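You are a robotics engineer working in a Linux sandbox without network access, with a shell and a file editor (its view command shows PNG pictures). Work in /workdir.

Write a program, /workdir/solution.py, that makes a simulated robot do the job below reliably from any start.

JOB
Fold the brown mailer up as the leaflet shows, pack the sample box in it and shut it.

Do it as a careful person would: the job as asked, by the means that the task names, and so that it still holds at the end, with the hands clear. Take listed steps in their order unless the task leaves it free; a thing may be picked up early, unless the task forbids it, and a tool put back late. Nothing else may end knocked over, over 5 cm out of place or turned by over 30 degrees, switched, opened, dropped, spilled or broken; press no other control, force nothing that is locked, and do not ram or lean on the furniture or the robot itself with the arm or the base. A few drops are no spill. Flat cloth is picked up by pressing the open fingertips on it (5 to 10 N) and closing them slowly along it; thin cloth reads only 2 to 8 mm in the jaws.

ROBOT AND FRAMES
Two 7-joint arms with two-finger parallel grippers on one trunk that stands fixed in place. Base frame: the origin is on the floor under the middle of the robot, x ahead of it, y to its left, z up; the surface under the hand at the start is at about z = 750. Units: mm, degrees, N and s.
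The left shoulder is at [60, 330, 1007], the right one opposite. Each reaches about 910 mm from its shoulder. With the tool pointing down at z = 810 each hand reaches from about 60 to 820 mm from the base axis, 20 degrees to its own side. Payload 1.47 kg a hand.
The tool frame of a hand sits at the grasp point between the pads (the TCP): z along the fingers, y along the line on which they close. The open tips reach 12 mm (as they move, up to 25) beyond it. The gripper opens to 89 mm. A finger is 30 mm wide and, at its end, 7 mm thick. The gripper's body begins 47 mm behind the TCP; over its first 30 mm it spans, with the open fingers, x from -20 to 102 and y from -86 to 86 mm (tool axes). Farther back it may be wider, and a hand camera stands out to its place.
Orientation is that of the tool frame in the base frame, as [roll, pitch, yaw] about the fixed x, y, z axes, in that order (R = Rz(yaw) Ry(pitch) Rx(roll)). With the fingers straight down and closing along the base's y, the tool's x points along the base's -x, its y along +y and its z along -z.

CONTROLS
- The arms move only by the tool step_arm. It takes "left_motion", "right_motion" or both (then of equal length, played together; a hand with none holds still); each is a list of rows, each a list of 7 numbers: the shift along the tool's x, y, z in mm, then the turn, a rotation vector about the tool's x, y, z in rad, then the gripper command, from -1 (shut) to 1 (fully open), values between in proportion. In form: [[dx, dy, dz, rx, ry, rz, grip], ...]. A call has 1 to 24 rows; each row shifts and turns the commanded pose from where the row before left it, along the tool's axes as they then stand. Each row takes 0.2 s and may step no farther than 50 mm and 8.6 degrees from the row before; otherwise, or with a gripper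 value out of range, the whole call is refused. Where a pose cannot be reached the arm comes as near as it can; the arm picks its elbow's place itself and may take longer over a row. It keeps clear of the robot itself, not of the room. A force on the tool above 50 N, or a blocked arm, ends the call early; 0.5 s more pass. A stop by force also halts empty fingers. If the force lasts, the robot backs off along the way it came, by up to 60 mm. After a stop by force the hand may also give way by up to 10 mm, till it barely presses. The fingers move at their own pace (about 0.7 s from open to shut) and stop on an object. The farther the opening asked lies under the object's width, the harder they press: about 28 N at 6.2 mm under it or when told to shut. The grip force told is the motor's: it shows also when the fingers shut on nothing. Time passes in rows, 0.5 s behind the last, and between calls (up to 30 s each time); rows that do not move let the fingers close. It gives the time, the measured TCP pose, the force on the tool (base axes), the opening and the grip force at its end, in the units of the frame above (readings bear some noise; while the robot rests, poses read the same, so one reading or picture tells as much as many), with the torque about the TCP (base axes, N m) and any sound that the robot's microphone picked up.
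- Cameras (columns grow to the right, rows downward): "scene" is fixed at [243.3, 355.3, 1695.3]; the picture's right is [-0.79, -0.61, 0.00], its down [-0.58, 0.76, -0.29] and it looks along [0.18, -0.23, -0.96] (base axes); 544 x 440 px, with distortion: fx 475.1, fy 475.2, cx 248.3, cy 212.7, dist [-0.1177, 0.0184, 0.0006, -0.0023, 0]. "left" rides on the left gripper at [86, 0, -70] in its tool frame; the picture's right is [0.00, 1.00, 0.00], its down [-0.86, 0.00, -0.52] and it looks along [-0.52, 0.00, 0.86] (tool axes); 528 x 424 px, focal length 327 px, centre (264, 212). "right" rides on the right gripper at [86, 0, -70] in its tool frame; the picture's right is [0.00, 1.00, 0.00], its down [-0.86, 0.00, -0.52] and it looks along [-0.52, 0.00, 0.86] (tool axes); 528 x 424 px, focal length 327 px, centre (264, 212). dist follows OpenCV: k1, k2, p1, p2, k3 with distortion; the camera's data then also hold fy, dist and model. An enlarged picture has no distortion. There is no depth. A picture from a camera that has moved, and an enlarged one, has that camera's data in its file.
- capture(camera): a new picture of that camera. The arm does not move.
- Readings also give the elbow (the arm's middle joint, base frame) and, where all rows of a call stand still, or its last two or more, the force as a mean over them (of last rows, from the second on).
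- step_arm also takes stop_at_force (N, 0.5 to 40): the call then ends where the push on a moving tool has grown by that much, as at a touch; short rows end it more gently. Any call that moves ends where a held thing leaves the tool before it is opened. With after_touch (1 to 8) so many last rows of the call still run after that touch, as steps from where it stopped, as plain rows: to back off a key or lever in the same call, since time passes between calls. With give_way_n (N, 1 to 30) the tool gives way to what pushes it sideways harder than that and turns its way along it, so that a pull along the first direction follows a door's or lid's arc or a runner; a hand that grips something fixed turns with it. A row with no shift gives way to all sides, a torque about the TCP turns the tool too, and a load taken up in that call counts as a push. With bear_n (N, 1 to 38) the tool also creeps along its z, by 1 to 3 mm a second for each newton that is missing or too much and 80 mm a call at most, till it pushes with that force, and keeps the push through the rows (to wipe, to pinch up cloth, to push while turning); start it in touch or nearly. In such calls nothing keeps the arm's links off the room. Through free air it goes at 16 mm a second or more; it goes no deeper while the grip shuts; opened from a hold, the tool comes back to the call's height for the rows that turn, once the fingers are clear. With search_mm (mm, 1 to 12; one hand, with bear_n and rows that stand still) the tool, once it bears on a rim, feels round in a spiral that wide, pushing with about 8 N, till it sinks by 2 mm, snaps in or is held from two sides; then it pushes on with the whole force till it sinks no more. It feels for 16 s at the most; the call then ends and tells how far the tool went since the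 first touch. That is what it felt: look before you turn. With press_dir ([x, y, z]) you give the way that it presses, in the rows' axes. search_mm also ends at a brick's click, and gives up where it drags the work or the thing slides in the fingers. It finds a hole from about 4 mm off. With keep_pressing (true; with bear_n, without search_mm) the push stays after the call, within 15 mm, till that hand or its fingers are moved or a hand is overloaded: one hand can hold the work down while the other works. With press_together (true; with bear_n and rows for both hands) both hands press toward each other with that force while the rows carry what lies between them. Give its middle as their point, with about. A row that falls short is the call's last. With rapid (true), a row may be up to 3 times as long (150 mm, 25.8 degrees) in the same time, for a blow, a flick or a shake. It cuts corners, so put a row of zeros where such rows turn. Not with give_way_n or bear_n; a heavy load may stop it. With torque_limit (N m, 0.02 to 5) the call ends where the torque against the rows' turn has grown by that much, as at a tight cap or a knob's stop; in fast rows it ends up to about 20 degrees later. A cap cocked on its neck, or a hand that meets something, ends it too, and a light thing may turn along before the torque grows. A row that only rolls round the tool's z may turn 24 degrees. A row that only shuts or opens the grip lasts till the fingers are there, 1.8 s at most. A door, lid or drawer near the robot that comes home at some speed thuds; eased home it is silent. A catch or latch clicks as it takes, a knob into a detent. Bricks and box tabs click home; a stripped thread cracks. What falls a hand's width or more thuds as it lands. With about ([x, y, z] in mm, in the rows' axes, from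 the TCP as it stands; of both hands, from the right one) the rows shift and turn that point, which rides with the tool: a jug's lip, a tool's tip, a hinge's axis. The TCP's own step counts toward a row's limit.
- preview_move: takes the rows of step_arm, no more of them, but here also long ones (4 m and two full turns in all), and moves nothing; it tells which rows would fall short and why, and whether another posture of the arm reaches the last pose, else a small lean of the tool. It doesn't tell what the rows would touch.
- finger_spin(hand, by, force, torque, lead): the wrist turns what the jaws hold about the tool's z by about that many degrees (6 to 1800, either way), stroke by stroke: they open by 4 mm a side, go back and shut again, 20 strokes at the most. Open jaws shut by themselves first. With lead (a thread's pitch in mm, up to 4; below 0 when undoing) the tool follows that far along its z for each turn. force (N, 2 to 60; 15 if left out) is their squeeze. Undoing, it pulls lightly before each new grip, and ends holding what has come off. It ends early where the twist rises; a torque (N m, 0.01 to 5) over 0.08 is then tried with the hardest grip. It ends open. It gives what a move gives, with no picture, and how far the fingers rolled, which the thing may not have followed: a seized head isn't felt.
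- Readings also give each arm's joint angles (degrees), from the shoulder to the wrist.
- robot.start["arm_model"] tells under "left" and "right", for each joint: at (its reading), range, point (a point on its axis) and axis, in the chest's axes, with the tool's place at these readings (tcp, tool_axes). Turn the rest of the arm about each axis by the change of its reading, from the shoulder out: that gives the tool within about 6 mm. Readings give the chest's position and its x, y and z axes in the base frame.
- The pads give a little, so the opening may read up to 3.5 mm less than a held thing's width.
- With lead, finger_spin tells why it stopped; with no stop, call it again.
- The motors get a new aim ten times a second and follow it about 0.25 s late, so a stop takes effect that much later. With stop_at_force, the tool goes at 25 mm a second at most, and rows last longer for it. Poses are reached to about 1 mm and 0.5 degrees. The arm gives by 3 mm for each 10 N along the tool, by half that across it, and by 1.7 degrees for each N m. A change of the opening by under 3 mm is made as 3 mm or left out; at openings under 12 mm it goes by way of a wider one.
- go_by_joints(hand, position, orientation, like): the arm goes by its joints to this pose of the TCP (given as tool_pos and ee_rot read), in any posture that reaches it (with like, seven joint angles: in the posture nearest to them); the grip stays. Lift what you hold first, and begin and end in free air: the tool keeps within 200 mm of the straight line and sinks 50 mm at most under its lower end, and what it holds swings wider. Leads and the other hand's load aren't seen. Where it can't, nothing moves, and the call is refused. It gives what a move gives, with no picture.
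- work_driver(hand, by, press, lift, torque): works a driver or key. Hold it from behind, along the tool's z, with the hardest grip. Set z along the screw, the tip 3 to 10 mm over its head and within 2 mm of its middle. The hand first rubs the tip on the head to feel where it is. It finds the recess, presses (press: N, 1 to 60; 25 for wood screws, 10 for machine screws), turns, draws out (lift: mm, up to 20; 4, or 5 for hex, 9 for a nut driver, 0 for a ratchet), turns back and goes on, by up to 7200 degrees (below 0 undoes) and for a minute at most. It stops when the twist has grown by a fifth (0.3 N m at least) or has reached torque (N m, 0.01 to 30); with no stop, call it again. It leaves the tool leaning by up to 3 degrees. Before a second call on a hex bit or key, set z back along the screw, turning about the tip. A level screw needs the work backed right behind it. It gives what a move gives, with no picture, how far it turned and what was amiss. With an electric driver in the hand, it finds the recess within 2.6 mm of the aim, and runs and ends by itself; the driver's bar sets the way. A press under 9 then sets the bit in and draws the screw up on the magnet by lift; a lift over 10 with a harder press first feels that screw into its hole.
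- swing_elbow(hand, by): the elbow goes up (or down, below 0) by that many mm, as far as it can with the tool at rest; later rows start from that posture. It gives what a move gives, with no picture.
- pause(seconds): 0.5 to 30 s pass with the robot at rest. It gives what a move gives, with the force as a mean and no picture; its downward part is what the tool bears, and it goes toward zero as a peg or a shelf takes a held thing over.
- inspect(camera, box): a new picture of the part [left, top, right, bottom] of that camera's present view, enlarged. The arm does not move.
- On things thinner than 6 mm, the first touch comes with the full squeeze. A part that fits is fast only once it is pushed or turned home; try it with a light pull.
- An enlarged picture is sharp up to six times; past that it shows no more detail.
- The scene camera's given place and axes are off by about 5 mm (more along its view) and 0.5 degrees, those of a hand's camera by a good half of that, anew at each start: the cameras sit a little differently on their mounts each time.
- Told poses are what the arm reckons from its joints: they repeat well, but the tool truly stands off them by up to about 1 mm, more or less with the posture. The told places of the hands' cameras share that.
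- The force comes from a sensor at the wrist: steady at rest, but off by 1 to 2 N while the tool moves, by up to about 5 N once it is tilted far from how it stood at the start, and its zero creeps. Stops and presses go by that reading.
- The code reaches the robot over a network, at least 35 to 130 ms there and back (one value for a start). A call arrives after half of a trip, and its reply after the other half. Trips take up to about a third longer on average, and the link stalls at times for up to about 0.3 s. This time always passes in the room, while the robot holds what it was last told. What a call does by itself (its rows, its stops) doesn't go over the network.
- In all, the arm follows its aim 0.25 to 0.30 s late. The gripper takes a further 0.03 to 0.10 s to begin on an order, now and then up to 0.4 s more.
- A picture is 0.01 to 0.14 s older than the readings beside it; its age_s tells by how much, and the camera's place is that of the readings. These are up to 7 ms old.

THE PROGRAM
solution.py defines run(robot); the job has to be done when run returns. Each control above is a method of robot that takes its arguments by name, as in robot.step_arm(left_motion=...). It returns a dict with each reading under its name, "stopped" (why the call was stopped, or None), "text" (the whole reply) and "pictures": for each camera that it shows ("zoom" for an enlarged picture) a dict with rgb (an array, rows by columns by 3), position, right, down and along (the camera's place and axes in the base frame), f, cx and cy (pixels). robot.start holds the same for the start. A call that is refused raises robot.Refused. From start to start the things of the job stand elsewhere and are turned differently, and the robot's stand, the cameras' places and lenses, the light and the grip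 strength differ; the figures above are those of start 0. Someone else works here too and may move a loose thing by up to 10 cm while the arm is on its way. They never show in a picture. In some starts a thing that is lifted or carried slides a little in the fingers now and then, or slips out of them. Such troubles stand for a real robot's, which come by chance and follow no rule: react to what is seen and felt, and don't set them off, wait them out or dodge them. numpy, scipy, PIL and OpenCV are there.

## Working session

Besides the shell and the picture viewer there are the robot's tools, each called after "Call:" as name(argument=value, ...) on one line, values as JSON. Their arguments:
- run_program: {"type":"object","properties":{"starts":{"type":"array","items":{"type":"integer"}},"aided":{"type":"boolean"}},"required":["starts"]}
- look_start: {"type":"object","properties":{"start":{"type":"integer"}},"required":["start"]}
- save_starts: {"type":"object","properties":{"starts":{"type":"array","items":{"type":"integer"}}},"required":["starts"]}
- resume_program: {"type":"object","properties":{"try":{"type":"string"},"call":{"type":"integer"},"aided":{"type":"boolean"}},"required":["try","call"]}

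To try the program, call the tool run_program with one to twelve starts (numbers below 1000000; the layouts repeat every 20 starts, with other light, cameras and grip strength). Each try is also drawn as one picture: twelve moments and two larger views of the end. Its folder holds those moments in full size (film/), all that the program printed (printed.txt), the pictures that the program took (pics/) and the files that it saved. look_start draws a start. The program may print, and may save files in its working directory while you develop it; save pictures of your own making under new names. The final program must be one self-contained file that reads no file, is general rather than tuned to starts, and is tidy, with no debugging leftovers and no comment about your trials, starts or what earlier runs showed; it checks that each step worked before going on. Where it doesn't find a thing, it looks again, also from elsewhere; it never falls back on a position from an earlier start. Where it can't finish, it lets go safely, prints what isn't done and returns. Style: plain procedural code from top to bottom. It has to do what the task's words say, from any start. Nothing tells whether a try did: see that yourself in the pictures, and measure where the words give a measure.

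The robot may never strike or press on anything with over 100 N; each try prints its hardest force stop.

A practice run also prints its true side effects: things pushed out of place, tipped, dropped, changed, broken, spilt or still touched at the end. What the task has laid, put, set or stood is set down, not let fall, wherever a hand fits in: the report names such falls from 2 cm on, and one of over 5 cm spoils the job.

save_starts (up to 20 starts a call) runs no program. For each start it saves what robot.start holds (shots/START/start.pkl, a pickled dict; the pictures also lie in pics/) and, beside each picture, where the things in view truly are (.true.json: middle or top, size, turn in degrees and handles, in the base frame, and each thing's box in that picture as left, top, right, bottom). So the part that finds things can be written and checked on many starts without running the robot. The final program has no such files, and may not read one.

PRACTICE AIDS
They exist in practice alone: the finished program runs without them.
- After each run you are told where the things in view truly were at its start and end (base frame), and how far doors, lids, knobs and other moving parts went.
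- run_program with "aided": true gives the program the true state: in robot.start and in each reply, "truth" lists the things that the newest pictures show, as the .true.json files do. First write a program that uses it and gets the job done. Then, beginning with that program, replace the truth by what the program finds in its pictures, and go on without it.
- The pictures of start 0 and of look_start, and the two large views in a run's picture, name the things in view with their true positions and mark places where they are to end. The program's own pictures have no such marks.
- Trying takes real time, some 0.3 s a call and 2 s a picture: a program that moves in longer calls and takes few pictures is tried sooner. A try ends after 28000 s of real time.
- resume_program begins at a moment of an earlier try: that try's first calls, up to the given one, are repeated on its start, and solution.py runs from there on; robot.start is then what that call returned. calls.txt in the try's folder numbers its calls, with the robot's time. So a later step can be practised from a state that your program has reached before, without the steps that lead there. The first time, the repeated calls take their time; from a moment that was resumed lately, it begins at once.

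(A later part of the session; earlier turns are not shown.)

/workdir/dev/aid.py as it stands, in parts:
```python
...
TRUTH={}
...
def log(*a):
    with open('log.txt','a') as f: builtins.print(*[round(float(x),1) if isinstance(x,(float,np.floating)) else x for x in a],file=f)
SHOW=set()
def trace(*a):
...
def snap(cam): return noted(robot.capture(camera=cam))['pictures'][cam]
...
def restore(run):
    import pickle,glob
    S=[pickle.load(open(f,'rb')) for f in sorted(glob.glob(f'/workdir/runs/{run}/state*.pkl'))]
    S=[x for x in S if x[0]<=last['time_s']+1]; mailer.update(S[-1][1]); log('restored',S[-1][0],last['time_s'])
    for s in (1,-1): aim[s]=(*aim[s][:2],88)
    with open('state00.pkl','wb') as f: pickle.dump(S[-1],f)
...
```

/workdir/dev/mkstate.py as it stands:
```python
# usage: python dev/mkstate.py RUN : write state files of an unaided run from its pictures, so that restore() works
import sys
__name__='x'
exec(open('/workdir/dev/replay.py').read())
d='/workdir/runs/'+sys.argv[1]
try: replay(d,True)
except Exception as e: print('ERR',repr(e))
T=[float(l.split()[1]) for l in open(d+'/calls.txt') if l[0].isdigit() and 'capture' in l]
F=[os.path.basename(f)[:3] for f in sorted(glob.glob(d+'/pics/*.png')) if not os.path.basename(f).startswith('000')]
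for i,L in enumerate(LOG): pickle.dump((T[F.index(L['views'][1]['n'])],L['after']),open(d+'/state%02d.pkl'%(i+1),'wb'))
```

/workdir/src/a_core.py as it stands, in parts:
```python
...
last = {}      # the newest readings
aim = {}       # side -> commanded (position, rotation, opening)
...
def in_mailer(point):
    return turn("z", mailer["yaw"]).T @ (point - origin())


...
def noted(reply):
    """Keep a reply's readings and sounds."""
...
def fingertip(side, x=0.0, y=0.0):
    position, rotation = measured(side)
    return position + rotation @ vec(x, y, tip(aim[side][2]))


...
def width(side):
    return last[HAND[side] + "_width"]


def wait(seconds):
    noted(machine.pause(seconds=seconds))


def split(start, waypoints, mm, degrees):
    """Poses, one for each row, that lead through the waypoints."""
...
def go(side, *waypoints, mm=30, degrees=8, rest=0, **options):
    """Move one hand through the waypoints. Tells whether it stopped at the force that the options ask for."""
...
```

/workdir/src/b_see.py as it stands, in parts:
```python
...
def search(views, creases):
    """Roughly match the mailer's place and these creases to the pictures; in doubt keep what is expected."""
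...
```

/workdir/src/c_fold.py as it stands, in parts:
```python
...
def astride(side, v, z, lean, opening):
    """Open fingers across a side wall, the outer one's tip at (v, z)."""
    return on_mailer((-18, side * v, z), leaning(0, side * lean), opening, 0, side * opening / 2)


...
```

Call:
resume_program(try="094_start147", call=517, aided=true)

```text
start 147: the program ran to its end; ended at 1102 s after 4 calls; force stops 0; side effects: pk mailer right side is still touched; pk mailer right inner is still touched; picture: runs/095_start147/film.png
truly, at the start (base frame, mm): brown mailer middle [503.0, 19.0, 751.0], turned -45.0 degrees; sample box middle [392.0, -195.0, 763.0], turned -42.0 degrees; brown mailer inside top [506.0, 22.0, 753.0], turned -45.0 degrees; brown mailer left lid wing middle [544.0, 212.0, 751.0], turned to 0.0 degrees (shut 90.0, open 0.0); brown mailer tuck flap middle [673.0, 192.0, 751.0], turned to -0.0 degrees (shut 90.0, open 0.0); brown mailer lid middle [619.0, 136.0, 751.0], turned to -0.0 degrees (shut 90.0, open 0.0); brown mailer left back ear middle [475.0, 161.0, 751.0], turned to 0.0 degrees (shut 90.0, open 0.0); brown mailer back wall middle [562.0, 78.0, 751.0], turned to -0.0 degrees (shut 90.0, open 0.0); brown mailer left outer wall middle [414.0, 107.0, 751.0], turned to -0.0 degrees (shut 90.0, open 0.0); brown mailer left wall top middle [393.0, 128.0, 751.0], turned to 0.0 degrees (shut 90.0, open 0.0); brown mailer right lid wing middle [695.0, 63.0, 751.0], turned to 0.0 degrees (shut 90.0, open 0.0); brown mailer left inner wall middle [372.0, 148.0, 751.0], turned to 0.0 degrees (shut 90.0, open 0.0); brown mailer right front ear middle [531.0, -123.0, 751.0], turned to -0.0 degrees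 (shut 90.0, open 0.0); leaflet middle [856.0, 122.0, 883.0], turned -83.0 degrees; brown mailer right inner wall middle [635.0, -110.0, 751.0], turned to 0.0 degrees (shut 90.0, open 0.0); brown mailer right back ear middle [646.0, -7.0, 751.0], turned to 0.0 degrees (shut 90.0, open 0.0)
truly, at the end (base frame, mm): brown mailer middle [432.0, -17.0, 780.0], turned -88.0 degrees; brown mailer inside top [436.0, -16.0, 780.0], turned -88.0 degrees; brown mailer right front ear middle [410.0, -106.0, 827.0], turned to 89.3 degrees (shut 90.0, open 0.0); brown mailer right wall top middle [447.0, -104.0, 848.0], turned to 70.3 degrees (shut 90.0, open 0.0); brown mailer right inner wall middle [443.0, -89.0, 826.0], turned to 76.8 degrees (shut 90.0, open 0.0); brown mailer right outer wall middle [442.0, -110.0, 822.0], turned to 86.7 degrees (shut 90.0, open 0.0); brown mailer front wall middle [382.0, -12.0, 817.0], turned to 89.6 degrees (shut 90.0, open 0.0); brown mailer lid middle [513.0, 2.0, 871.0], turned to 0.5 degrees (shut 90.0, open 0.0); brown mailer left wall top middle [440.0, 86.0, 815.0], turned to 88.2 degrees (shut 90.0, open 0.0); brown mailer right lid wing middle [517.0, -103.0, 890.0], turned to 0.1 degrees (shut 90.0, open 0.0); brown mailer left front ear middle [403.0, 81.0, 795.0], turned to 89.5 degrees (shut 90.0, open 0.0); brown mailer left inner wall middle [435.0, 78.0, 791.0], turned to 91.0 degrees (shut 90.0, open 0.0); brown mailer left outer wall middle [434.0, 85.0, 789.0], turned to 89.5 degrees (shut 90.0, open 0.0); brown mailer back wall middle [494.0, -12.0, 793.0], turned to 88.3 degrees (shut 90.0, open 0.0); brown mailer tuck flap middle [531.0, 15.0, 945.0], turned to -0.0 degrees (shut 90.0, open 0.0); brown mailer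 left lid wing middle [509.0, 107.0, 855.0], turned to 0.3 degrees (shut 90.0, open 0.0)
truly, parts that move: brown mailer left lid wing turns from 90 (shut) to 0 (open) degrees: 0 at the start, 0 to 0.5 on the way, 0.3 at the end; brown mailer tuck flap turns from 90 (shut) to 0 (open) degrees: -0 at the start, -0 to -0 on the way, -0 at the end; brown mailer lid turns from 90 (shut) to 0 (open) degrees: -0 at the start, -1.6 to 6.7 on the way, 0.5 at the end; brown mailer left back ear turns from 90 (shut) to 0 (open) degrees: 0 at the start, -56.1 to 161.4 on the way, 89.5 at the end; brown mailer back wall turns from 90 (shut) to 0 (open) degrees: -0 at the start, -0 to 155.3 on the way, 88.3 at the end; brown mailer left outer wall turns from 90 (shut) to 0 (open) degrees: -0 at the start, -0 to 90.6 on the way, 89.5 at the end; brown mailer left wall top turns from 90 (shut) to 0 (open) degrees: 0 at the start, -0.8 to 98.8 on the way, 88.2 at the end; brown mailer right lid wing turns from 90 (shut) to 0 (open) degrees: 0 at the start, 0 to 0.2 on the way, 0.1 at the end
```

```bash
cd /workdir && cat runs/095_start147/log.txt | cut -c1-260; python - <<'EOF'
from PIL import Image
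import glob
F=[f for f in sorted(glob.glob('runs/095_start147/pics/*.png'))][-3:]
print(F)
S=Image.new('RGB',(528*2+544,440))
for k,f in enumerate(F): S.paste(Image.open(f),(528*k,0))
S.save('dev/t.png')
EOF
grep -n "lock\|pinch\|push\|roll\|heard\|top" runs/087_start105/log.txt | tail -32 | cut -c1-200; sed -n '/^def roll_side/,$p' src/c_fold.py
```

```text
restored 1049.4 1100.6
1102s now 30.3 0.8 [-18.5 -94.9  95.9] d-6,-15,29,0 tilt16|F=90 B=88 lO=90 lW=88 lI=91 lFE=90 rO=87 rW=70 rI=77 rFE=89 rBE=89|L-1.1,-1.0,0.0
1102s r d-6,-15,29,0 tilt16|F=90 B=88 lO=90 lW=88 lI=91 lFE=90 rO=87 rW=70 rI=77 rFE=89 rBE=89|L-1.1,-1.0,0.0
1102s s d-6,-15,29,0 tilt16|F=90 B=88 lO=90 lW=88 lI=91 lFE=90 rO=87 rW=70 rI=77 rFE=89|L-1.1,-1.0,0.0
{'name': 'brown mailer', 'centre': [432.0, -17.0, 780.0], 'size': [196.0, 113.0, 3.0], 'yaw': -88.0, 'tilt': 16, 'foot_top_z': [750.0, 809.0]}
['runs/095_start147/pics/576_right.png', 'runs/095_start147/pics/577_left.png', 'runs/095_start147/pics/578_scene.png']
21:272s push 0.0 d0,-2,0,0||L0.0,-0.8,22.8 R-8.7,0.7,2.6
35:  ! stopped in row 4 (right hand): the held thing left the tool; the commanded pose is now the measured one
53:865s push -0.5 d0,-1,-1,-0|F=91 B=88 lFE=96 lBE=96 rFE=98 rBE=96|L-0.1,4.9,1.4 R-0.3,1.1,22.5
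56:  ! stopped in row 9 (left hand): the held thing left the tool; the commanded pose is now the measured one
60:958s push 0.0 d0,-2,-1,-0|F=91 B=88 lO=52 lW=55 lI=2 lFE=96 lBE=96 rFE=98 rBE=96|L-1.2,0.6,25.9 R0.7,-8.9,2.2
62:  ! stopped in row 2 (right hand): the held thing left the tool; the commanded pose is now the measured one
63:  ! stopped in row 2 (right hand): the held thing left the tool; the commanded pose is now the measured one
65:  ! stopped in row 13 (right hand): the held thing left the tool; the commanded pose is now the measured one
68:1034s STEP lock the left side d1,-1,-1,-0|lO=52 lW=54 lI=1 lFE=96 rO=52 rW=55 rI=2 rFE=98 rBE=96|
71:1072s rolled 30.4 d1,-1,-1,-0|F=91 B=88 lO=89 lW=98 lI=59 lFE=90 lBE=90 rO=52 rI=2 rFE=98 rBE=96|L-0.6,-1.2,1.6 R0.0,0.9,17.2
72:  ! stopped in row 13 (left hand): the held thing left the tool; the commanded pose is now the measured one
73:   ~ heard: click, click
75:1087s pinched 9.6 d1,-0,0,1|F=91 B=88 lO=90 lW=81 lI=100 lFE=90 lBE=90 rI=2 rFE=98|
76:1091s pushed d1,-0,-1,1|F=91 B=88 lO=90 lW=82 lI=98 lFE=90 lBE=90 rI=2 rFE=98|L-11.4,12.4,41.8
78:1101s top d1,-0,-1,1|F=91 B=88 lO=91 lW=93 lI=87 lFE=91 lBE=91 rI=1 rFE=98|L-9.7,7.8,25.6
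80:1114s STEP lock the right side d0,-1,-1,1|lO=90 lW=93 lI=87 lFE=90 lBE=90 rO=51 rW=55 rI=1 rFE=98|
83:1150s rolled 30.7 d0,-1,-1,1|F=90 B=88 lO=90 lW=93 lI=87 lFE=90 lBE=90 rO=91 rW=99 rI=54 rFE=94 rBE=93|L-0.7,0.1,15.9 R-0.5,-2.2,4.4
84:  ! stopped in row 13 (left hand): the force on the tool passed its limit at 50 N (the readings are from after the stop); the commanded pose is now the measured one
86:1164s pinched 9.3 d0,1,0,-0|F=90 B=88 lW=93 lI=87 rO=90 rW=73 rI=107 rFE=90 rBE=90|R0.4,1.8,3.2
87:   ~ heard: click, click
88:1168s pushed d0,1,-1,-0|F=90 B=89 lW=93 lI=87 rO=90 rW=82 rI=99 rFE=90 rBE=90|R-10.4,-8.5,41.0
90:1177s top d1,1,-1,-0|F=90 lW=93 lI=87 lFE=90 rO=91 rW=92 rI=88 rFE=91 rBE=91|R-9.3,-6.5,27.6
99:1374s pinched 3.1 d0,-2,0,-0|F=90 B=89 Lid=-2 lO=90 lW=92 lI=87 lFE=90 lBE=90 lG=96 rW=91 rFE=90 rG=97|L0.1,-0.3,18.2
def roll_side(side):
    """Turn the inner wall down over the ears, lifting it at the end so that its tabs pass over the base."""
    keys = ((128, 25, 55, 86), (100, 41, 55, 86), (100, 40, 55, 54), (100, 37, 42, 50),
            (100, 32, 30, 47), (100, 25, 15, 42), (100, 14, 5, 36), (100, 8, 0, 30))
    path = [astride(side, *key) for key in keys]
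    hold(-side, -32, -15 * side, -3, 20, 18)
    approach(side, path, back=70)
    go(side, path[1], mm=5, rest=2)
    trace("upright", width(side))
    go(side, path[2], mm=2, rest=4)
    trace("narrow", width(side))
    go(side, *path[3:], mm=5, degrees=4, rest=2)
    trace("rolled", width(side))
    if width(side) > 36:
        raise Trouble("the inner wall is stuck on the ears")
    go(side, astride(side, 100, 12, 0, 24), astride(side, 99.7, 20, 0, 17), mm=1.2, rest=2)
    trace("lifted", width(side))
    let_go(-side)


def press_tabs(side):
    """Pinch the double wall and bear down on it, which drives the tabs into their slots; then press its top level."""
    go(side, astride(side, 95, 24, 0, 0), mm=1.5, rest=3)
    trace("pinched", width(side))
    go(side, astride(side, 95, 11, 0, 0), mm=1, rest=3)
    trace("pushed")
    go(side, astride(side, 95, 15, 0, 0), astride(side, 110, 15, 0, 30), rest=3)
    trace("open")
    top = lambda z: on_mailer((-18, 94.7 * side, z), leaning(0, 0), 0)
    go(side, astride(side, 110, 70, 0, 30), mm=15)
    go(side, top(70), rest=3)
    go(side, top(59), mm=4)
    go(side, top(47), mm=1, rest=2)
    trace("top")
    go(side, top(70), mm=4)


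def lock_side(side):
    roll_side(side)
    press_tabs(side)
```

View /workdir/dev/t.png

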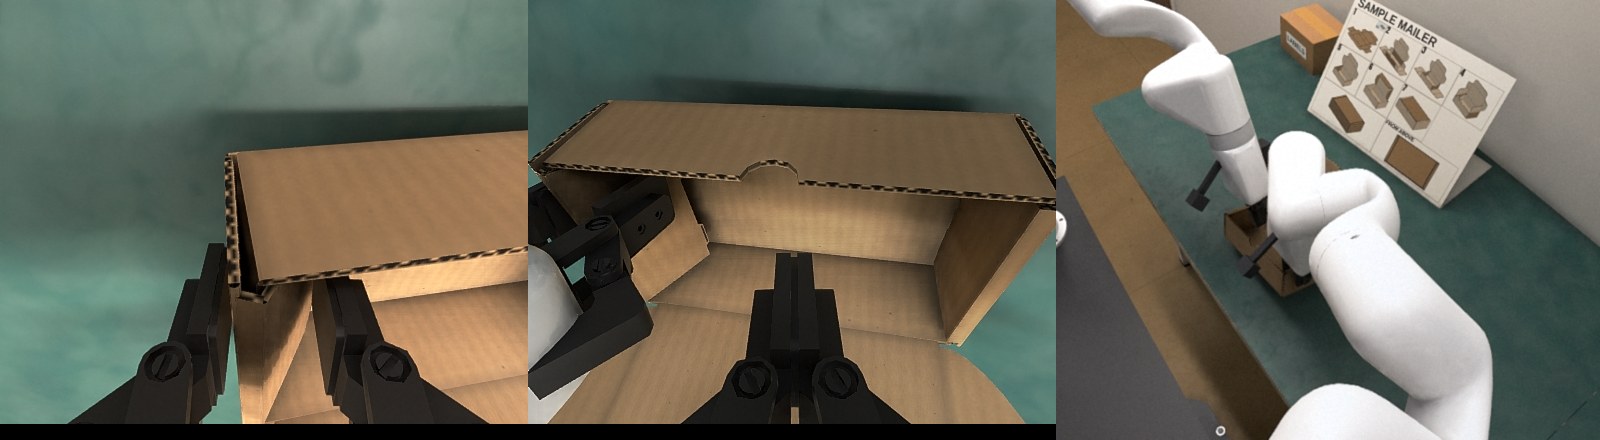

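```bash
cd /workdir; dev/mk <<'EOF'
restore('094_start147')
wait(.5); trace('now', width(-1), last['right_gripper_force'], in_mailer(fingertip(-1)))
snap('right'); trace('r'); snap('left'); trace('s'); log(TRUTH['brown mailer'], TRUTH['right inner wall'], TRUTH['right wall top'])
noted(robot.inspect(camera='left',box=[0,140,260,349]))
EOF
```

```text
(no output)
```

Call:
resume_program(try="094_start147", call=515, aided=true)

```text
start 147: the program ran to its end; ended at 1098 s after 4 calls; force stops 0; side effects: pk mailer right side is still touched; pk mailer right inner is still touched; picture: runs/096_start147/film.png
truly, at the start (base frame, mm): brown mailer middle [503.0, 19.0, 751.0], turned -45.0 degrees; sample box middle [392.0, -195.0, 763.0], turned -42.0 degrees; brown mailer inside top [506.0, 22.0, 753.0], turned -45.0 degrees; brown mailer left lid wing middle [544.0, 212.0, 751.0], turned to 0.0 degrees (shut 90.0, open 0.0); brown mailer tuck flap middle [673.0, 192.0, 751.0], turned to -0.0 degrees (shut 90.0, open 0.0); brown mailer lid middle [619.0, 136.0, 751.0], turned to -0.0 degrees (shut 90.0, open 0.0); brown mailer left back ear middle [475.0, 161.0, 751.0], turned to 0.0 degrees (shut 90.0, open 0.0); brown mailer back wall middle [562.0, 78.0, 751.0], turned to -0.0 degrees (shut 90.0, open 0.0); brown mailer left outer wall middle [414.0, 107.0, 751.0], turned to -0.0 degrees (shut 90.0, open 0.0); brown mailer left wall top middle [393.0, 128.0, 751.0], turned to 0.0 degrees (shut 90.0, open 0.0); brown mailer right lid wing middle [695.0, 63.0, 751.0], turned to 0.0 degrees (shut 90.0, open 0.0); brown mailer left inner wall middle [372.0, 148.0, 751.0], turned to 0.0 degrees (shut 90.0, open 0.0); brown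 mailer right front ear middle [531.0, -123.0, 751.0], turned to -0.0 degrees (shut 90.0, open 0.0); leaflet middle [856.0, 122.0, 883.0], turned -83.0 degrees; brown mailer right inner wall middle [635.0, -110.0, 751.0], turned to 0.0 degrees (shut 90.0, open 0.0); brown mailer right back ear middle [646.0, -7.0, 751.0], turned to 0.0 degrees (shut 90.0, open 0.0)
truly, at the end (base frame, mm): brown mailer middle [438.0, -2.0, 751.0], turned -89.0 degrees; brown mailer inside top [442.0, -2.0, 753.0], turned -89.0 degrees; brown mailer right wall top middle [440.0, -97.0, 806.0], turned to 69.2 degrees (shut 90.0, open 0.0); brown mailer right inner wall middle [440.0, -91.0, 781.0], turned to 105.2 degrees (shut 90.0, open 0.0); brown mailer right front ear middle [408.0, -98.0, 777.0], turned to 90.0 degrees (shut 90.0, open 0.0); brown mailer right outer wall middle [440.0, -100.0, 778.0], turned to 90.5 degrees (shut 90.0, open 0.0); brown mailer lid middle [497.0, -1.0, 859.0], turned to 0.5 degrees (shut 90.0, open 0.0); brown mailer tuck flap middle [499.0, -1.0, 937.0], turned to -0.0 degrees (shut 90.0, open 0.0); brown mailer right lid wing middle [499.0, -107.0, 861.0], turned to 0.1 degrees (shut 90.0, open 0.0); brown mailer front wall middle [381.0, -3.0, 778.0], turned to 89.6 degrees (shut 90.0, open 0.0); brown mailer left wall top middle [435.0, 93.0, 805.0], turned to 88.2 degrees (shut 90.0, open 0.0); brown mailer left lid wing middle [494.0, 106.0, 861.0], turned to 0.3 degrees (shut 90.0, open 0.0); brown mailer back wall middle [495.0, -1.0, 778.0], turned to 88.3 degrees (shut 90.0, open 0.0); brown mailer left inner wall middle [435.0, 89.0, 779.0], turned to 91.0 degrees (shut 90.0, open 0.0); brown mailer left outer wall middle [435.0,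 96.0, 778.0], turned to 89.5 degrees (shut 90.0, open 0.0); leaflet middle [856.0, 122.0, 883.0], turned -83.0 degrees
truly, parts that move: brown mailer left lid wing turns from 90 (shut) to 0 (open) degrees: 0 at the start, 0 to 0.5 on the way, 0.3 at the end; brown mailer tuck flap turns from 90 (shut) to 0 (open) degrees: -0 at the start, -0 to -0 on the way, -0 at the end; brown mailer lid turns from 90 (shut) to 0 (open) degrees: -0 at the start, -1.6 to 6.7 on the way, 0.5 at the end; brown mailer left back ear turns from 90 (shut) to 0 (open) degrees: 0 at the start, -56.1 to 161.4 on the way, 89.5 at the end; brown mailer back wall turns from 90 (shut) to 0 (open) degrees: -0 at the start, -0 to 155.3 on the way, 88.3 at the end; brown mailer left outer wall turns from 90 (shut) to 0 (open) degrees: -0 at the start, -0 to 90.6 on the way, 89.5 at the end; brown mailer left wall top turns from 90 (shut) to 0 (open) degrees: 0 at the start, -0.8 to 98.8 on the way, 88.2 at the end; brown mailer right lid wing turns from 90 (shut) to 0 (open) degrees: 0 at the start, 0 to 0.2 on the way, 0.1 at the end
```

Call:
resume_program(try="094_start147", call=513, aided=true)

```text
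start 147: the program ran to its end; ended at 1092 s after 4 calls; force stops 0; side effects: pk mailer right side is still touched; pk mailer right inner is still touched; picture: runs/097_start147/film.png
truly, at the start (base frame, mm): brown mailer middle [503.0, 19.0, 751.0], turned -45.0 degrees; sample box middle [392.0, -195.0, 763.0], turned -42.0 degrees; brown mailer inside top [506.0, 22.0, 753.0], turned -45.0 degrees; brown mailer left lid wing middle [544.0, 212.0, 751.0], turned to 0.0 degrees (shut 90.0, open 0.0); brown mailer tuck flap middle [673.0, 192.0, 751.0], turned to -0.0 degrees (shut 90.0, open 0.0); brown mailer lid middle [619.0, 136.0, 751.0], turned to -0.0 degrees (shut 90.0, open 0.0); brown mailer left back ear middle [475.0, 161.0, 751.0], turned to 0.0 degrees (shut 90.0, open 0.0); brown mailer back wall middle [562.0, 78.0, 751.0], turned to -0.0 degrees (shut 90.0, open 0.0); brown mailer left outer wall middle [414.0, 107.0, 751.0], turned to -0.0 degrees (shut 90.0, open 0.0); brown mailer left wall top middle [393.0, 128.0, 751.0], turned to 0.0 degrees (shut 90.0, open 0.0); brown mailer right lid wing middle [695.0, 63.0, 751.0], turned to 0.0 degrees (shut 90.0, open 0.0); brown mailer left inner wall middle [372.0, 148.0, 751.0], turned to 0.0 degrees (shut 90.0, open 0.0); brown mailer right front ear middle [531.0, -123.0, 751.0], turned to -0.0 degrees (shut 90.0, open 0.0); leaflet middle [856.0, 122.0, 883.0], turned -83.0 degrees; brown mailer right inner wall middle [635.0, -110.0, 751.0], turned to 0.0 degrees (shut 90.0, open 0.0); brown mailer right back ear middle [646.0, -7.0, 751.0], turned to 0.0 degrees (shut 90.0, open 0.0)
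truly, at the end (base frame, mm): brown mailer middle [437.0, -1.0, 752.0], turned -89.0 degrees; brown mailer inside top [441.0, -1.0, 754.0], turned -89.0 degrees; brown mailer right wall top middle [440.0, -97.0, 806.0], turned to 83.0 degrees (shut 90.0, open 0.0); brown mailer right inner wall middle [439.0, -87.0, 781.0], turned to 83.1 degrees (shut 90.0, open 0.0); brown mailer right front ear middle [408.0, -97.0, 778.0], turned to 89.4 degrees (shut 90.0, open 0.0); brown mailer right outer wall middle [440.0, -100.0, 779.0], turned to 88.7 degrees (shut 90.0, open 0.0); brown mailer lid middle [497.0, 1.0, 860.0], turned to 0.5 degrees (shut 90.0, open 0.0); brown mailer tuck flap middle [498.0, 2.0, 938.0], turned to -0.0 degrees (shut 90.0, open 0.0); brown mailer front wall middle [381.0, -2.0, 778.0], turned to 89.6 degrees (shut 90.0, open 0.0); brown mailer right lid wing middle [499.0, -105.0, 862.0], turned to 0.1 degrees (shut 90.0, open 0.0); brown mailer left wall top middle [435.0, 94.0, 805.0], turned to 88.2 degrees (shut 90.0, open 0.0); brown mailer back wall middle [495.0, 0.0, 779.0], turned to 88.2 degrees (shut 90.0, open 0.0); brown mailer left lid wing middle [494.0, 107.0, 861.0], turned to 0.3 degrees (shut 90.0, open 0.0); brown mailer left inner wall middle [435.0, 90.0, 779.0], turned to 91.0 degrees (shut 90.0, open 0.0); brown mailer left outer wall middle [435.0, 98.0, 778.0], turned to 89.5 degrees (shut 90.0, open 0.0); leaflet middle [856.0, 122.0, 883.0], turned -83.0 degrees
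truly, parts that move: brown mailer left lid wing turns from 90 (shut) to 0 (open) degrees: 0 at the start, 0 to 0.5 on the way, 0.3 at the end; brown mailer tuck flap turns from 90 (shut) to 0 (open) degrees: -0 at the start, -0 to -0 on the way, -0 at the end; brown mailer lid turns from 90 (shut) to 0 (open) degrees: -0 at the start, -1.6 to 6.7 on the way, 0.5 at the end; brown mailer left back ear turns from 90 (shut) to 0 (open) degrees: 0 at the start, -56.1 to 161.4 on the way, 89.5 at the end; brown mailer back wall turns from 90 (shut) to 0 (open) degrees: -0 at the start, -0 to 155.3 on the way, 88.2 at the end; brown mailer left outer wall turns from 90 (shut) to 0 (open) degrees: -0 at the start, -0 to 90.6 on the way, 89.5 at the end; brown mailer left wall top turns from 90 (shut) to 0 (open) degrees: 0 at the start, -0.8 to 98.8 on the way, 88.2 at the end; brown mailer right lid wing turns from 90 (shut) to 0 (open) degrees: 0 at the start, 0 to 0.2 on the way, 0.1 at the end
```

```bash
cd /workdir && cat runs/096_start147/log.txt runs/097_start147/log.txt | cut -c1-520; python - <<'EOF'
from PIL import Image
import glob
S=Image.new('RGB',(528*3,424*2))
for i,r in enumerate(('097','096')):
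    F=[f for f in sorted(glob.glob(f'runs/{r}_start147/pics/*.png'))][-3:]
    for k,f in enumerate(F): S.paste(Image.open(f).resize((528,424)),(528*k,424*i))
S.save('dev/t.png')
EOF
grep -h "STEP lock\|pinched [0-9][0-9.]* .*\(lW\|rW\)\|pushed\|heard\|lifted\| top " runs/08[4579]_*/log.txt runs/090*/log.txt | grep -v "Lid=" | python -c "
import sys,re
cur=''
for l in sys.stdin:
    if 'STEP' in l: print(cur); s='l' if 'left' in l else 'r'; cur=s+' '; continue
    if 'heard' in l: cur+=' CLICK%d'%l.count('click'); continue
    m=re.search(s+r'O=(\d+).*'+s+r'W=(\d+).*'+s+r'I=(\d+)',l); f=re.search(r'\|.*\|.*'+s.upper()+r'([-\d.]+,[-\d.]+,[-\d.]+)',l)
    w=l.split()
    cur+=' | '+w[1]+(' '+w[2] if w[1] in('pinched','lifted') else '')+' '+('/'.join(m.groups()) if m else '')+(' F'+f.group(1).split(',')[2] if f else '')
print(cur)"
```

```text
restored 1049.4 1096.7
1098s now 12.9 15.4 [-17.6 -93.5  32.7] d0,-0,0,-1|F=90 B=88 lW=88 lI=91 rO=90 rW=69 rI=105 rFE=90 rBE=90|L-0.9,-0.9,-0.1 R-5.6,-6.8,21.9
1098s r d0,-0,0,-1|F=90 B=88 lW=88 lI=91 rO=90 rW=69 rI=105 rFE=90 rBE=90|L-0.9,-0.9,-0.1 R-5.6,-6.8,21.9
1098s s d0,-0,0,-1|F=90 B=88 lW=88 lI=91 rO=90 rW=69 rI=105 rFE=90 rBE=90|L-0.9,-0.9,-0.1 R-5.6,-6.8,21.9
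{'name': 'brown mailer', 'centre': [438.0, -2.0, 751.0], 'size': [196.0, 113.0, 3.0], 'yaw': -89.0, 'tilt': 0, 'foot_top_z': [750.0, 753.0]} {'name': 'brown mailer right inner wall', 'centre': [440.0, -91.0, 781.0], 'handles': [[440.0, -90.0, 763.0]], 'moves': 'turns', 'axis': [-1.0, -0.02, 0.0], 'pivot': [440.0, -94.0, 807.0], 'now': 105.2, 'shut_open': [90.0, 0.0]} {'name': 'brown mailer right wall top', 'centre': [440.0, -97.0, 806.0], 'moves': 'turns', 'axis': [-1.0, -0.02, 0.0], 'pivot': [440.0, -100.0, 804.0]
   ~ 2.03 times; it has an f, cx and cy of its own
restored 1049.4 1090.9
1092s now 18.5 2.8 [-17.9 -90.4  33.4] d-1,1,1,-1|F=90 B=88 lW=88 lI=91 rO=89 rW=83 rI=83 rFE=89 rBE=90|L-0.9,-0.9,-0.2 R-0.1,0.8,-0.3
1092s r d-1,1,1,-1|F=90 B=88 lW=88 lI=91 rO=89 rW=83 rI=83 rFE=89 rBE=90|L-0.9,-0.9,-0.2 R-0.1,0.8,-0.3
1092s s d-1,1,1,-1|F=90 B=88 lW=88 lI=91 rO=89 rW=83 rI=83 rFE=89 rBE=90|L-0.9,-0.9,-0.2 R-0.1,0.8,-0.3
{'name': 'brown mailer', 'centre': [437.0, -1.0, 752.0], 'size': [196.0, 113.0, 3.0], 'yaw': -89.0, 'tilt': 0, 'foot_top_z': [750.0, 754.0]} {'name': 'brown mailer right inner wall', 'centre': [439.0, -87.0, 781.0], 'handles': [[439.0, -82.0, 764.0]], 'moves': 'turns', 'axis': [-1.0, -0.02, 0.0], 'pivot': [439.0, -94.0, 807.0], 'now': 83.1, 'shut_open': [90.0, 0.0]} {'name': 'brown mailer right wall top', 'centre': [440.0, -97.0, 806.0], 'moves': 'turns', 'axis': [-1.0, -0.02, 0.0], 'pivot': [440.0, -100.0, 806.0],
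   ~ 2.03 times; it has an f, cx and cy of its own

l  | pinched 9.2 90/71/109 CLICK2 | pushed 90/80/100 F39.0 | top 91/92/88 F26.0
r  | pinched 9.2 90/72/108 CLICK2 | pushed 90/82/99 F38.7 | top 91/94/86 F28.3
l  | pinched 9.4 90/71/109 F0.7 CLICK2 | pushed 90/80/100 F25.1 | top 90/90/90 F22.6
r  | pinched 9.4 90/71/109 F-0.9 | pushed 90/73/107 F28.3 CLICK2 | top 90/89/91 F20.0
l  | pinched 9.2 90/72/108 F0.8 CLICK2 | pushed 90/81/100 F30.2 | top 90/89/92 F19.9
r  | pinched 9.2 90/70/110 CLICK2 | pushed 90/80/101 F27.1 | top 90/89/91 F20.4
l  | pinched 9.2 90/72/108 CLICK2 | pushed 90/81/100 F27.6 | top 90/90/91 F21.6
r  | pinched 9.2 90/72/108 CLICK2 | pushed 90/81/100 F24.8 | top 90/90/90 F20.8
l  | pinched 9.1 90/70/110 F-0.7 CLICK2 | pushed 90/81/99 F28.9 | top 91/91/88 F25.6
r  | pinched 9.1 90/70/110 CLICK2 | pushed 90/80/100 F26.0 | top 90/91/89 F24.7
l  | pinched 9.2 90/70/110 F1.3 CLICK2 | pushed 90/81/100 F37.1 | top 91/91/89 F24.8
r  | pinched 9.2 90/72/108 F-0.7 CLICK2 | pushed 90/80/100 F27.7 | top 90/90/90 F20.8
l  | pinched 9.2 90/70/110 F-0.8 CLICK2 | pushed 90/80/100 F26.2 | top 90/90/91 F20.6
r  | pinched 9.2 90/72/108 F-0.8 CLICK2 | pushed 90/80/100 F23.7 | top 90/88/92 F18.3
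l  | pinched 9.2 90/71/109 CLICK2 | pushed 90/80/101 F24.0 | top 90/90/90 F20.9
r  | pinched 9.2 90/71/109 F-1.7 CLICK2 | pushed 90/80/100 F23.2 | top 90/89/91 F19.1
l  | pinched 9.2 90/71/109 F0.9 | pushed 90/72/108 F29.6 CLICK2 | top 90/88/92 F21.6
r  | pinched 9.2 90/70/110 F-0.2 | pushed 90/71/109 F25.6 CLICK2 | top 90/87/93 F18.1
l  | pinched 9.2 90/70/110 | pushed 90/70/110 F29.0 CLICK2 | top 90/88/92 F19.8
r  | pinched 9.2 90/70/110 | pushed 90/71/109 F24.9 CLICK2 | top 90/90/90 F21.9
r  | lifted 13.2 89/71/102 F-3.9 | pinched 9.7 90/75/105 F0.4 CLICK2 | pushed 90/80/100 F24.9 | top 90/89/92 F19.3
l  | lifted 14.0 89/72/100 F-8.7 | pinched 9.2 90/70/110 F-0.8 | pushed 90/72/108 F20.8 CLICK2 | top 90/90/91 F21.7
r  | lifted 13.6 89/72/101 F-6.6 | pinched 9.2 90/70/110 F-0.4 CLICK2 | pushed 90/80/101 F28.3 | top 90/89/91 F21.4
l  CLICK2 | lifted 12.1 90/80/99 | pinched 9.6 90/81/100 | pushed 90/82/98 F41.8 | top 91/93/87 F25.6
r  | lifted 12.4 89/71/104 F2.9 | pinched 9.3 90/73/107 F3.2 CLICK2 | pushed 90/82/99 F41.0 | top 91/92/88 F27.6
l  | lifted 12.3 90/71/104 F0.1 | pinched 9.2 90/71/109 CLICK2 | pushed 90/81/99 F38.6 | top 90/92/88 F25.1
r  | lifted 13.7 89/72/101 F0.4 | pinched 9.2 90/71/109 F0.7 CLICK2 | pushed 90/80/100 F38.5 | top 91/92/88 F26.0
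l  | lifted 18.0 89/81/87 F-3.2 | pinched 9.3 90/70/110 CLICK2 | pushed 90/80/100 F33.6 | top 91/93/87 F25.5
r  | lifted 18.0 89/81/86 F-4.9 | pinched 9.3 90/71/110 CLICK2 | pushed 90/80/101 F29.1 | top 91/93/87 F26.9
l  | lifted 16.7 90/78/90 F-0.5 | pinched 9.2 90/71/109 F-0.5 | pushed 90/72/108 F23.1 CLICK2 | top 90/88/93 F19.2
r  | lifted 17.2 89/71/96 F-5.3 | pinched 9.2 90/70/110 | pushed 90/72/108 F22.2 CLICK2 | top 90/85/95 F15.2
```

View /workdir/dev/t.png

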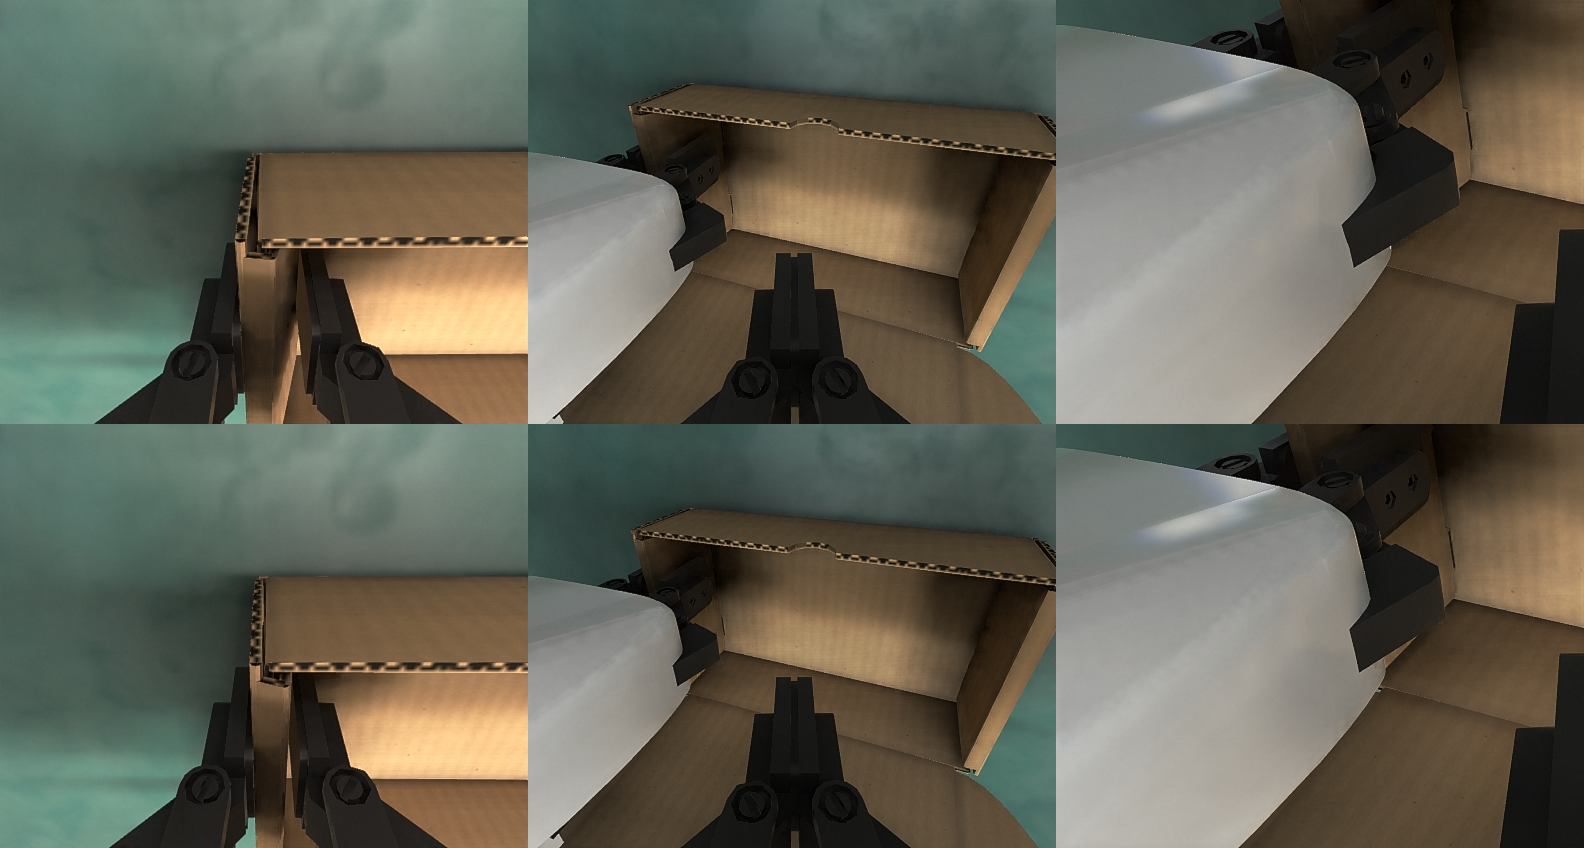

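```bash
cd /workdir; dev/mk <<'EOF'
restore('094_start147')
side=-1; aim[1]=(*aim[1][:2],0); aim[-1]=astride(side, 99.7, 20, 0, 17)
SHOW.update({'rO','rW','rI'})
def T(tag): trace(tag, width(-1), last['right_gripper_force'], in_mailer(fingertip(-1)))
T('start')
go(side, astride(side, 95, 24, 0, 0), mm=1.5, rest=3); T('pinched')
wait(1); T('wait')
go(side, astride(side, 95, 11, 0, 0), mm=1, rest=3); T('pushed')
wait(2); T('wait')
EOF
```

```text
(no output)
```

Call:
resume_program(try="094_start147", call=513, aided=true)

```text
start 147: the program ran to its end; ended at 1101 s after 4 calls; force stops 0; side effects: pk mailer right side is still touched; pk mailer right inner is still touched; picture: runs/098_start147/film.png
truly, at the start (base frame, mm): brown mailer middle [503.0, 19.0, 751.0], turned -45.0 degrees; sample box middle [392.0, -195.0, 763.0], turned -42.0 degrees; brown mailer inside top [506.0, 22.0, 753.0], turned -45.0 degrees; brown mailer left lid wing middle [544.0, 212.0, 751.0], turned to 0.0 degrees (shut 90.0, open 0.0); brown mailer tuck flap middle [673.0, 192.0, 751.0], turned to -0.0 degrees (shut 90.0, open 0.0); brown mailer lid middle [619.0, 136.0, 751.0], turned to -0.0 degrees (shut 90.0, open 0.0); brown mailer left back ear middle [475.0, 161.0, 751.0], turned to 0.0 degrees (shut 90.0, open 0.0); brown mailer back wall middle [562.0, 78.0, 751.0], turned to -0.0 degrees (shut 90.0, open 0.0); brown mailer left outer wall middle [414.0, 107.0, 751.0], turned to -0.0 degrees (shut 90.0, open 0.0); brown mailer left wall top middle [393.0, 128.0, 751.0], turned to 0.0 degrees (shut 90.0, open 0.0); brown mailer right lid wing middle [695.0, 63.0, 751.0], turned to 0.0 degrees (shut 90.0, open 0.0); brown mailer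 left inner wall middle [372.0, 148.0, 751.0], turned to 0.0 degrees (shut 90.0, open 0.0); brown mailer right front ear middle [531.0, -123.0, 751.0], turned to -0.0 degrees (shut 90.0, open 0.0); leaflet middle [856.0, 122.0, 883.0], turned -83.0 degrees; brown mailer right inner wall middle [635.0, -110.0, 751.0], turned to 0.0 degrees (shut 90.0, open 0.0); brown mailer right back ear middle [646.0, -7.0, 751.0], turned to 0.0 degrees (shut 90.0, open 0.0)
truly, at the end (base frame, mm): brown mailer middle [438.0, -1.0, 751.0], turned -89.0 degrees; brown mailer inside top [442.0, 0.0, 753.0], turned -89.0 degrees; brown mailer right wall top middle [440.0, -95.0, 805.0], turned to 74.0 degrees (shut 90.0, open 0.0); brown mailer right inner wall middle [440.0, -92.0, 780.0], turned to 106.2 degrees (shut 90.0, open 0.0); brown mailer right front ear middle [408.0, -96.0, 777.0], turned to 89.8 degrees (shut 90.0, open 0.0); brown mailer right outer wall middle [440.0, -99.0, 778.0], turned to 90.4 degrees (shut 90.0, open 0.0); brown mailer lid middle [497.0, 1.0, 859.0], turned to 0.5 degrees (shut 90.0, open 0.0); brown mailer tuck flap middle [499.0, 1.0, 937.0], turned to -0.0 degrees (shut 90.0, open 0.0); brown mailer right lid wing middle [500.0, -105.0, 861.0], turned to 0.1 degrees (shut 90.0, open 0.0); brown mailer front wall middle [382.0, -2.0, 778.0], turned to 89.6 degrees (shut 90.0, open 0.0); brown mailer left wall top middle [436.0, 95.0, 805.0], turned to 88.2 degrees (shut 90.0, open 0.0); brown mailer left lid wing middle [495.0, 107.0, 861.0], turned to 0.3 degrees (shut 90.0, open 0.0); brown mailer back wall middle [496.0, 1.0, 778.0], turned to 88.3 degrees (shut 90.0, open 0.0); brown mailer left inner wall middle [436.0, 91.0, 779.0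], turned to 91.0 degrees (shut 90.0, open 0.0); brown mailer left outer wall middle [436.0, 98.0, 778.0], turned to 89.5 degrees (shut 90.0, open 0.0); leaflet middle [856.0, 122.0, 883.0], turned -83.0 degrees
truly, parts that move: brown mailer left lid wing turns from 90 (shut) to 0 (open) degrees: 0 at the start, 0 to 0.3 on the way, 0.3 at the end; brown mailer tuck flap turns from 90 (shut) to 0 (open) degrees: -0 at the start, -0 to -0 on the way, -0 at the end; brown mailer lid turns from 90 (shut) to 0 (open) degrees: -0 at the start, -0 to 0.5 on the way, 0.5 at the end; brown mailer left back ear turns from 90 (shut) to 0 (open) degrees: 0 at the start, 0 to 0 on the way, 0 at the end; brown mailer back wall turns from 90 (shut) to 0 (open) degrees: -0 at the start, -0 to 88.3 on the way, 88.3 at the end; brown mailer left outer wall turns from 90 (shut) to 0 (open) degrees: -0 at the start, -0 to 89.5 on the way, 89.5 at the end; brown mailer left wall top turns from 90 (shut) to 0 (open) degrees: 0 at the start, 0 to 88.2 on the way, 88.2 at the end; brown mailer right lid wing turns from 90 (shut) to 0 (open) degrees: 0 at the start, 0 to 0.1 on the way, 0.1 at the end
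```

```bash
cd /workdir && cat $(ls -d runs/* | tail -1)/log.txt | cut -c1-220
```

```text
restored 1049.4 1090.9
1091s start 18.5 3.3 [-18.  -90.4  20.7] d-1,1,1,-1|rO=89 rW=83 rI=83|L-1.2,-1.0,-0.1 R0.0,0.8,-0.5
1093s pinched 9.2 21.0 [-17.9 -94.3  25.3] d-1,1,4,-1|rO=90 rW=71 rI=109|L-0.9,-0.9,-0.2
1095s wait 9.2 21.3 [-18.  -94.3  25.3] d-1,1,4,-1|rO=90 rW=71 rI=109|L-0.9,-0.9,-0.2 R0.1,0.8,-0.7
1099s pushed 9.2 20.8 [-17.1 -94.   20.7] d0,1,0,-1|rO=90 rW=72 rI=108|L-0.9,-0.9,-0.1 R-5.5,-6.7,22.0
1101s wait 9.6 21.7 [-16.9 -93.8  20.5] d0,1,0,-1|rO=90 rW=74 rI=106|L-0.9,-0.9,-0.1 R-5.1,-6.2,21.2
```

```bash
cd /workdir && dev/mk <<'EOF'
log(r.start['text'])
restore('094_start147')
side=-1; aim[1]=(*aim[1][:2],0); aim[-1]=astride(side, 95, 24, 0, 0)
SHOW.update({'rO','rW','rI'})
def T(tag): trace(tag, width(-1), last['right_gripper_force'], in_mailer(fingertip(-1)))
T('start')
for i in range(6): wait(1); T('wait')
EOF
```

```text
(no output)
```

Call:
resume_program(try="094_start147", call=514, aided=true)

```text
start 147: the program ran to its end; ended at 1102 s after 6 calls; force stops 0; side effects: pk mailer right side is still touched; pk mailer right inner is still touched; picture: runs/099_start147/film.png
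truly, at the start (base frame, mm): brown mailer middle [503.0, 19.0, 751.0], turned -45.0 degrees; sample box middle [392.0, -195.0, 763.0], turned -42.0 degrees; brown mailer inside top [506.0, 22.0, 753.0], turned -45.0 degrees; brown mailer left lid wing middle [544.0, 212.0, 751.0], turned to 0.0 degrees (shut 90.0, open 0.0); brown mailer tuck flap middle [673.0, 192.0, 751.0], turned to -0.0 degrees (shut 90.0, open 0.0); brown mailer lid middle [619.0, 136.0, 751.0], turned to -0.0 degrees (shut 90.0, open 0.0); brown mailer left back ear middle [475.0, 161.0, 751.0], turned to 0.0 degrees (shut 90.0, open 0.0); brown mailer back wall middle [562.0, 78.0, 751.0], turned to -0.0 degrees (shut 90.0, open 0.0); brown mailer left outer wall middle [414.0, 107.0, 751.0], turned to -0.0 degrees (shut 90.0, open 0.0); brown mailer left wall top middle [393.0, 128.0, 751.0], turned to 0.0 degrees (shut 90.0, open 0.0); brown mailer right lid wing middle [695.0, 63.0, 751.0], turned to 0.0 degrees (shut 90.0, open 0.0); brown mailer left inner wall middle [372.0, 148.0, 751.0], turned to 0.0 degrees (shut 90.0, open 0.0); brown mailer right front ear middle [531.0, -123.0, 751.0], turned to -0.0 degrees (shut 90.0, open 0.0); leaflet middle [856.0, 122.0, 883.0], turned -83.0 degrees; brown mailer right inner wall middle [635.0, -110.0, 751.0], turned to 0.0 degrees (shut 90.0, open 0.0); brown mailer right back ear middle [646.0, -7.0, 751.0], turned to 0.0 degrees (shut 90.0, open 0.0)
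truly, at the end (base frame, mm): brown mailer middle [437.0, -1.0, 755.0], turned -89.0 degrees; brown mailer inside top [441.0, -1.0, 757.0], turned -89.0 degrees; brown mailer right wall top middle [439.0, -96.0, 810.0], turned to 70.2 degrees (shut 90.0, open 0.0); brown mailer right inner wall middle [439.0, -93.0, 785.0], turned to 109.9 degrees (shut 90.0, open 0.0); brown mailer right front ear middle [408.0, -97.0, 781.0], turned to 89.6 degrees (shut 90.0, open 0.0); brown mailer right outer wall middle [440.0, -99.0, 782.0], turned to 90.0 degrees (shut 90.0, open 0.0); brown mailer lid middle [496.0, 1.0, 863.0], turned to 0.5 degrees (shut 90.0, open 0.0); brown mailer tuck flap middle [498.0, 1.0, 941.0], turned to -0.0 degrees (shut 90.0, open 0.0); brown mailer right lid wing middle [499.0, -106.0, 865.0], turned to 0.1 degrees (shut 90.0, open 0.0); brown mailer front wall middle [380.0, -2.0, 782.0], turned to 89.6 degrees (shut 90.0, open 0.0); brown mailer left wall top middle [435.0, 94.0, 808.0], turned to 88.2 degrees (shut 90.0, open 0.0); brown mailer left lid wing middle [494.0, 107.0, 864.0], turned to 0.3 degrees (shut 90.0, open 0.0); brown mailer back wall middle [494.0, 0.0, 782.0], turned to 88.3 degrees (shut 90.0, open 0.0); brown mailer left inner wall middle [435.0, 90.0, 782.0], turned to 91.0 degrees (shut 90.0, open 0.0); brown mailer left outer wall middle [435.0, 98.0, 782.0], turned to 89.5 degrees (shut 90.0, open 0.0); leaflet middle [856.0, 122.0, 883.0], turned -83.0 degrees
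truly, parts that move: brown mailer left lid wing turns from 90 (shut) to 0 (open) degrees: 0 at the start, 0 to 0.3 on the way, 0.3 at the end; brown mailer tuck flap turns from 90 (shut) to 0 (open) degrees: -0 at the start, -0 to -0 on the way, -0 at the end; brown mailer lid turns from 90 (shut) to 0 (open) degrees: -0 at the start, -0 to 0.5 on the way, 0.5 at the end; brown mailer left back ear turns from 90 (shut) to 0 (open) degrees: 0 at the start, 0 to 0 on the way, 0 at the end; brown mailer back wall turns from 90 (shut) to 0 (open) degrees: -0 at the start, -0 to 88.3 on the way, 88.3 at the end; brown mailer left outer wall turns from 90 (shut) to 0 (open) degrees: -0 at the start, -0 to 89.5 on the way, 89.5 at the end; brown mailer left wall top turns from 90 (shut) to 0 (open) degrees: 0 at the start, 0 to 88.2 on the way, 88.2 at the end; brown mailer right lid wing turns from 90 (shut) to 0 (open) degrees: 0 at the start, 0 to 0.1 on the way, 0.1 at the end
```

```bash
cd /workdir && cat $(ls -d runs/* | tail -1)/log.txt | cut -c1-220
```

```text
time_s: 1092.9
left_tool_pos: [418.5, 16.0, 881.4]
left_ee_rot: [-160.1, 2.7, -177.7]
left_wrist_force: [-0.9, -0.8, -0.1]
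left_mean force: [-0.9, -0.91, -0.16]
left_ft_torque: [0.08, -0.1, 0.06]
left_width: 0.0
left_gripper_force: 20.2
left_joint angles: [128.6, -38.7, -90.3, 135.1, -43.2, 36.6, -111.5]
left_elbow: [214.8, 441.1, 1236.0]
right_tool_pos: [422.4, -96.4, 799.6]
right_ee_rot: [179.9, -0.1, -178.6]
right_wrist_force: [-0.4, 0.8, 0.1]
right_mean force: [-0.21, 1.03, 0.06]
right_ft_torque: [-0.02, 0.02, 0.05]
right_width: 13.7
right_gripper_force: 16.8
right_joint angles: [135.5, -46.4, -99.9, 131.9, -58.8, 56.4, -107.7]
right_elbow: [252.0, -446.0, 1201.9]
right joints allow a turn about the tool's z of: [310.0, -70.0]
chest position: [0.2, 0.1, 1007.0]
chest axes: [[1.0, 0.0, 0.0], [0.0, 1.0, 0.0], [0.0, 0.0, 1.0]]
restored 1049.4 1092.9
1093s start 13.7 16.8 [-17.9 -94.2  25.4] d-1,-1,3,-1 tilt1|rO=89 rW=72 rI=102|L-0.9,-0.9,-0.2 R-0.2,1.0,0.1
1094s wait 13.3 16.0 [-17.8 -94.3  25.4] d-1,-1,3,-1 tilt1|rO=89 rW=71 rI=103|L-0.9,-0.9,-0.2
1096s wait 12.6 14.6 [-17.8 -94.3  25.4] d-1,-1,3,-1 tilt1|rO=90 rW=70 rI=104|L-0.9,-0.9,-0.2
1098s wait 9.2 24.5 [-17.9 -94.6  24.5] d-1,1,4,-1|rO=90 rW=70 rI=110|L-0.9,-0.9,-0.1 R-0.1,1.1,-0.9
1099s wait 9.2 24.2 [-17.8 -94.6  24.5] d-1,1,4,-1|rO=90 rW=70 rI=110|L-0.9,-0.8,-0.1 R-0.1,1.1,-0.9
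1100s wait 9.2 24.0 [-17.8 -94.6  24.5] d-1,1,4,-1|rO=90 rW=70 rI=110|L-0.9,-0.8,-0.1 R-0.0,1.1,-0.9
1102s wait 9.2 24.2 [-17.8 -94.6  24.5] d-1,1,4,-1|rO=90 rW=70 rI=110|L-0.9,-0.8,-0.1 R-0.1,1.1,-1.0
```

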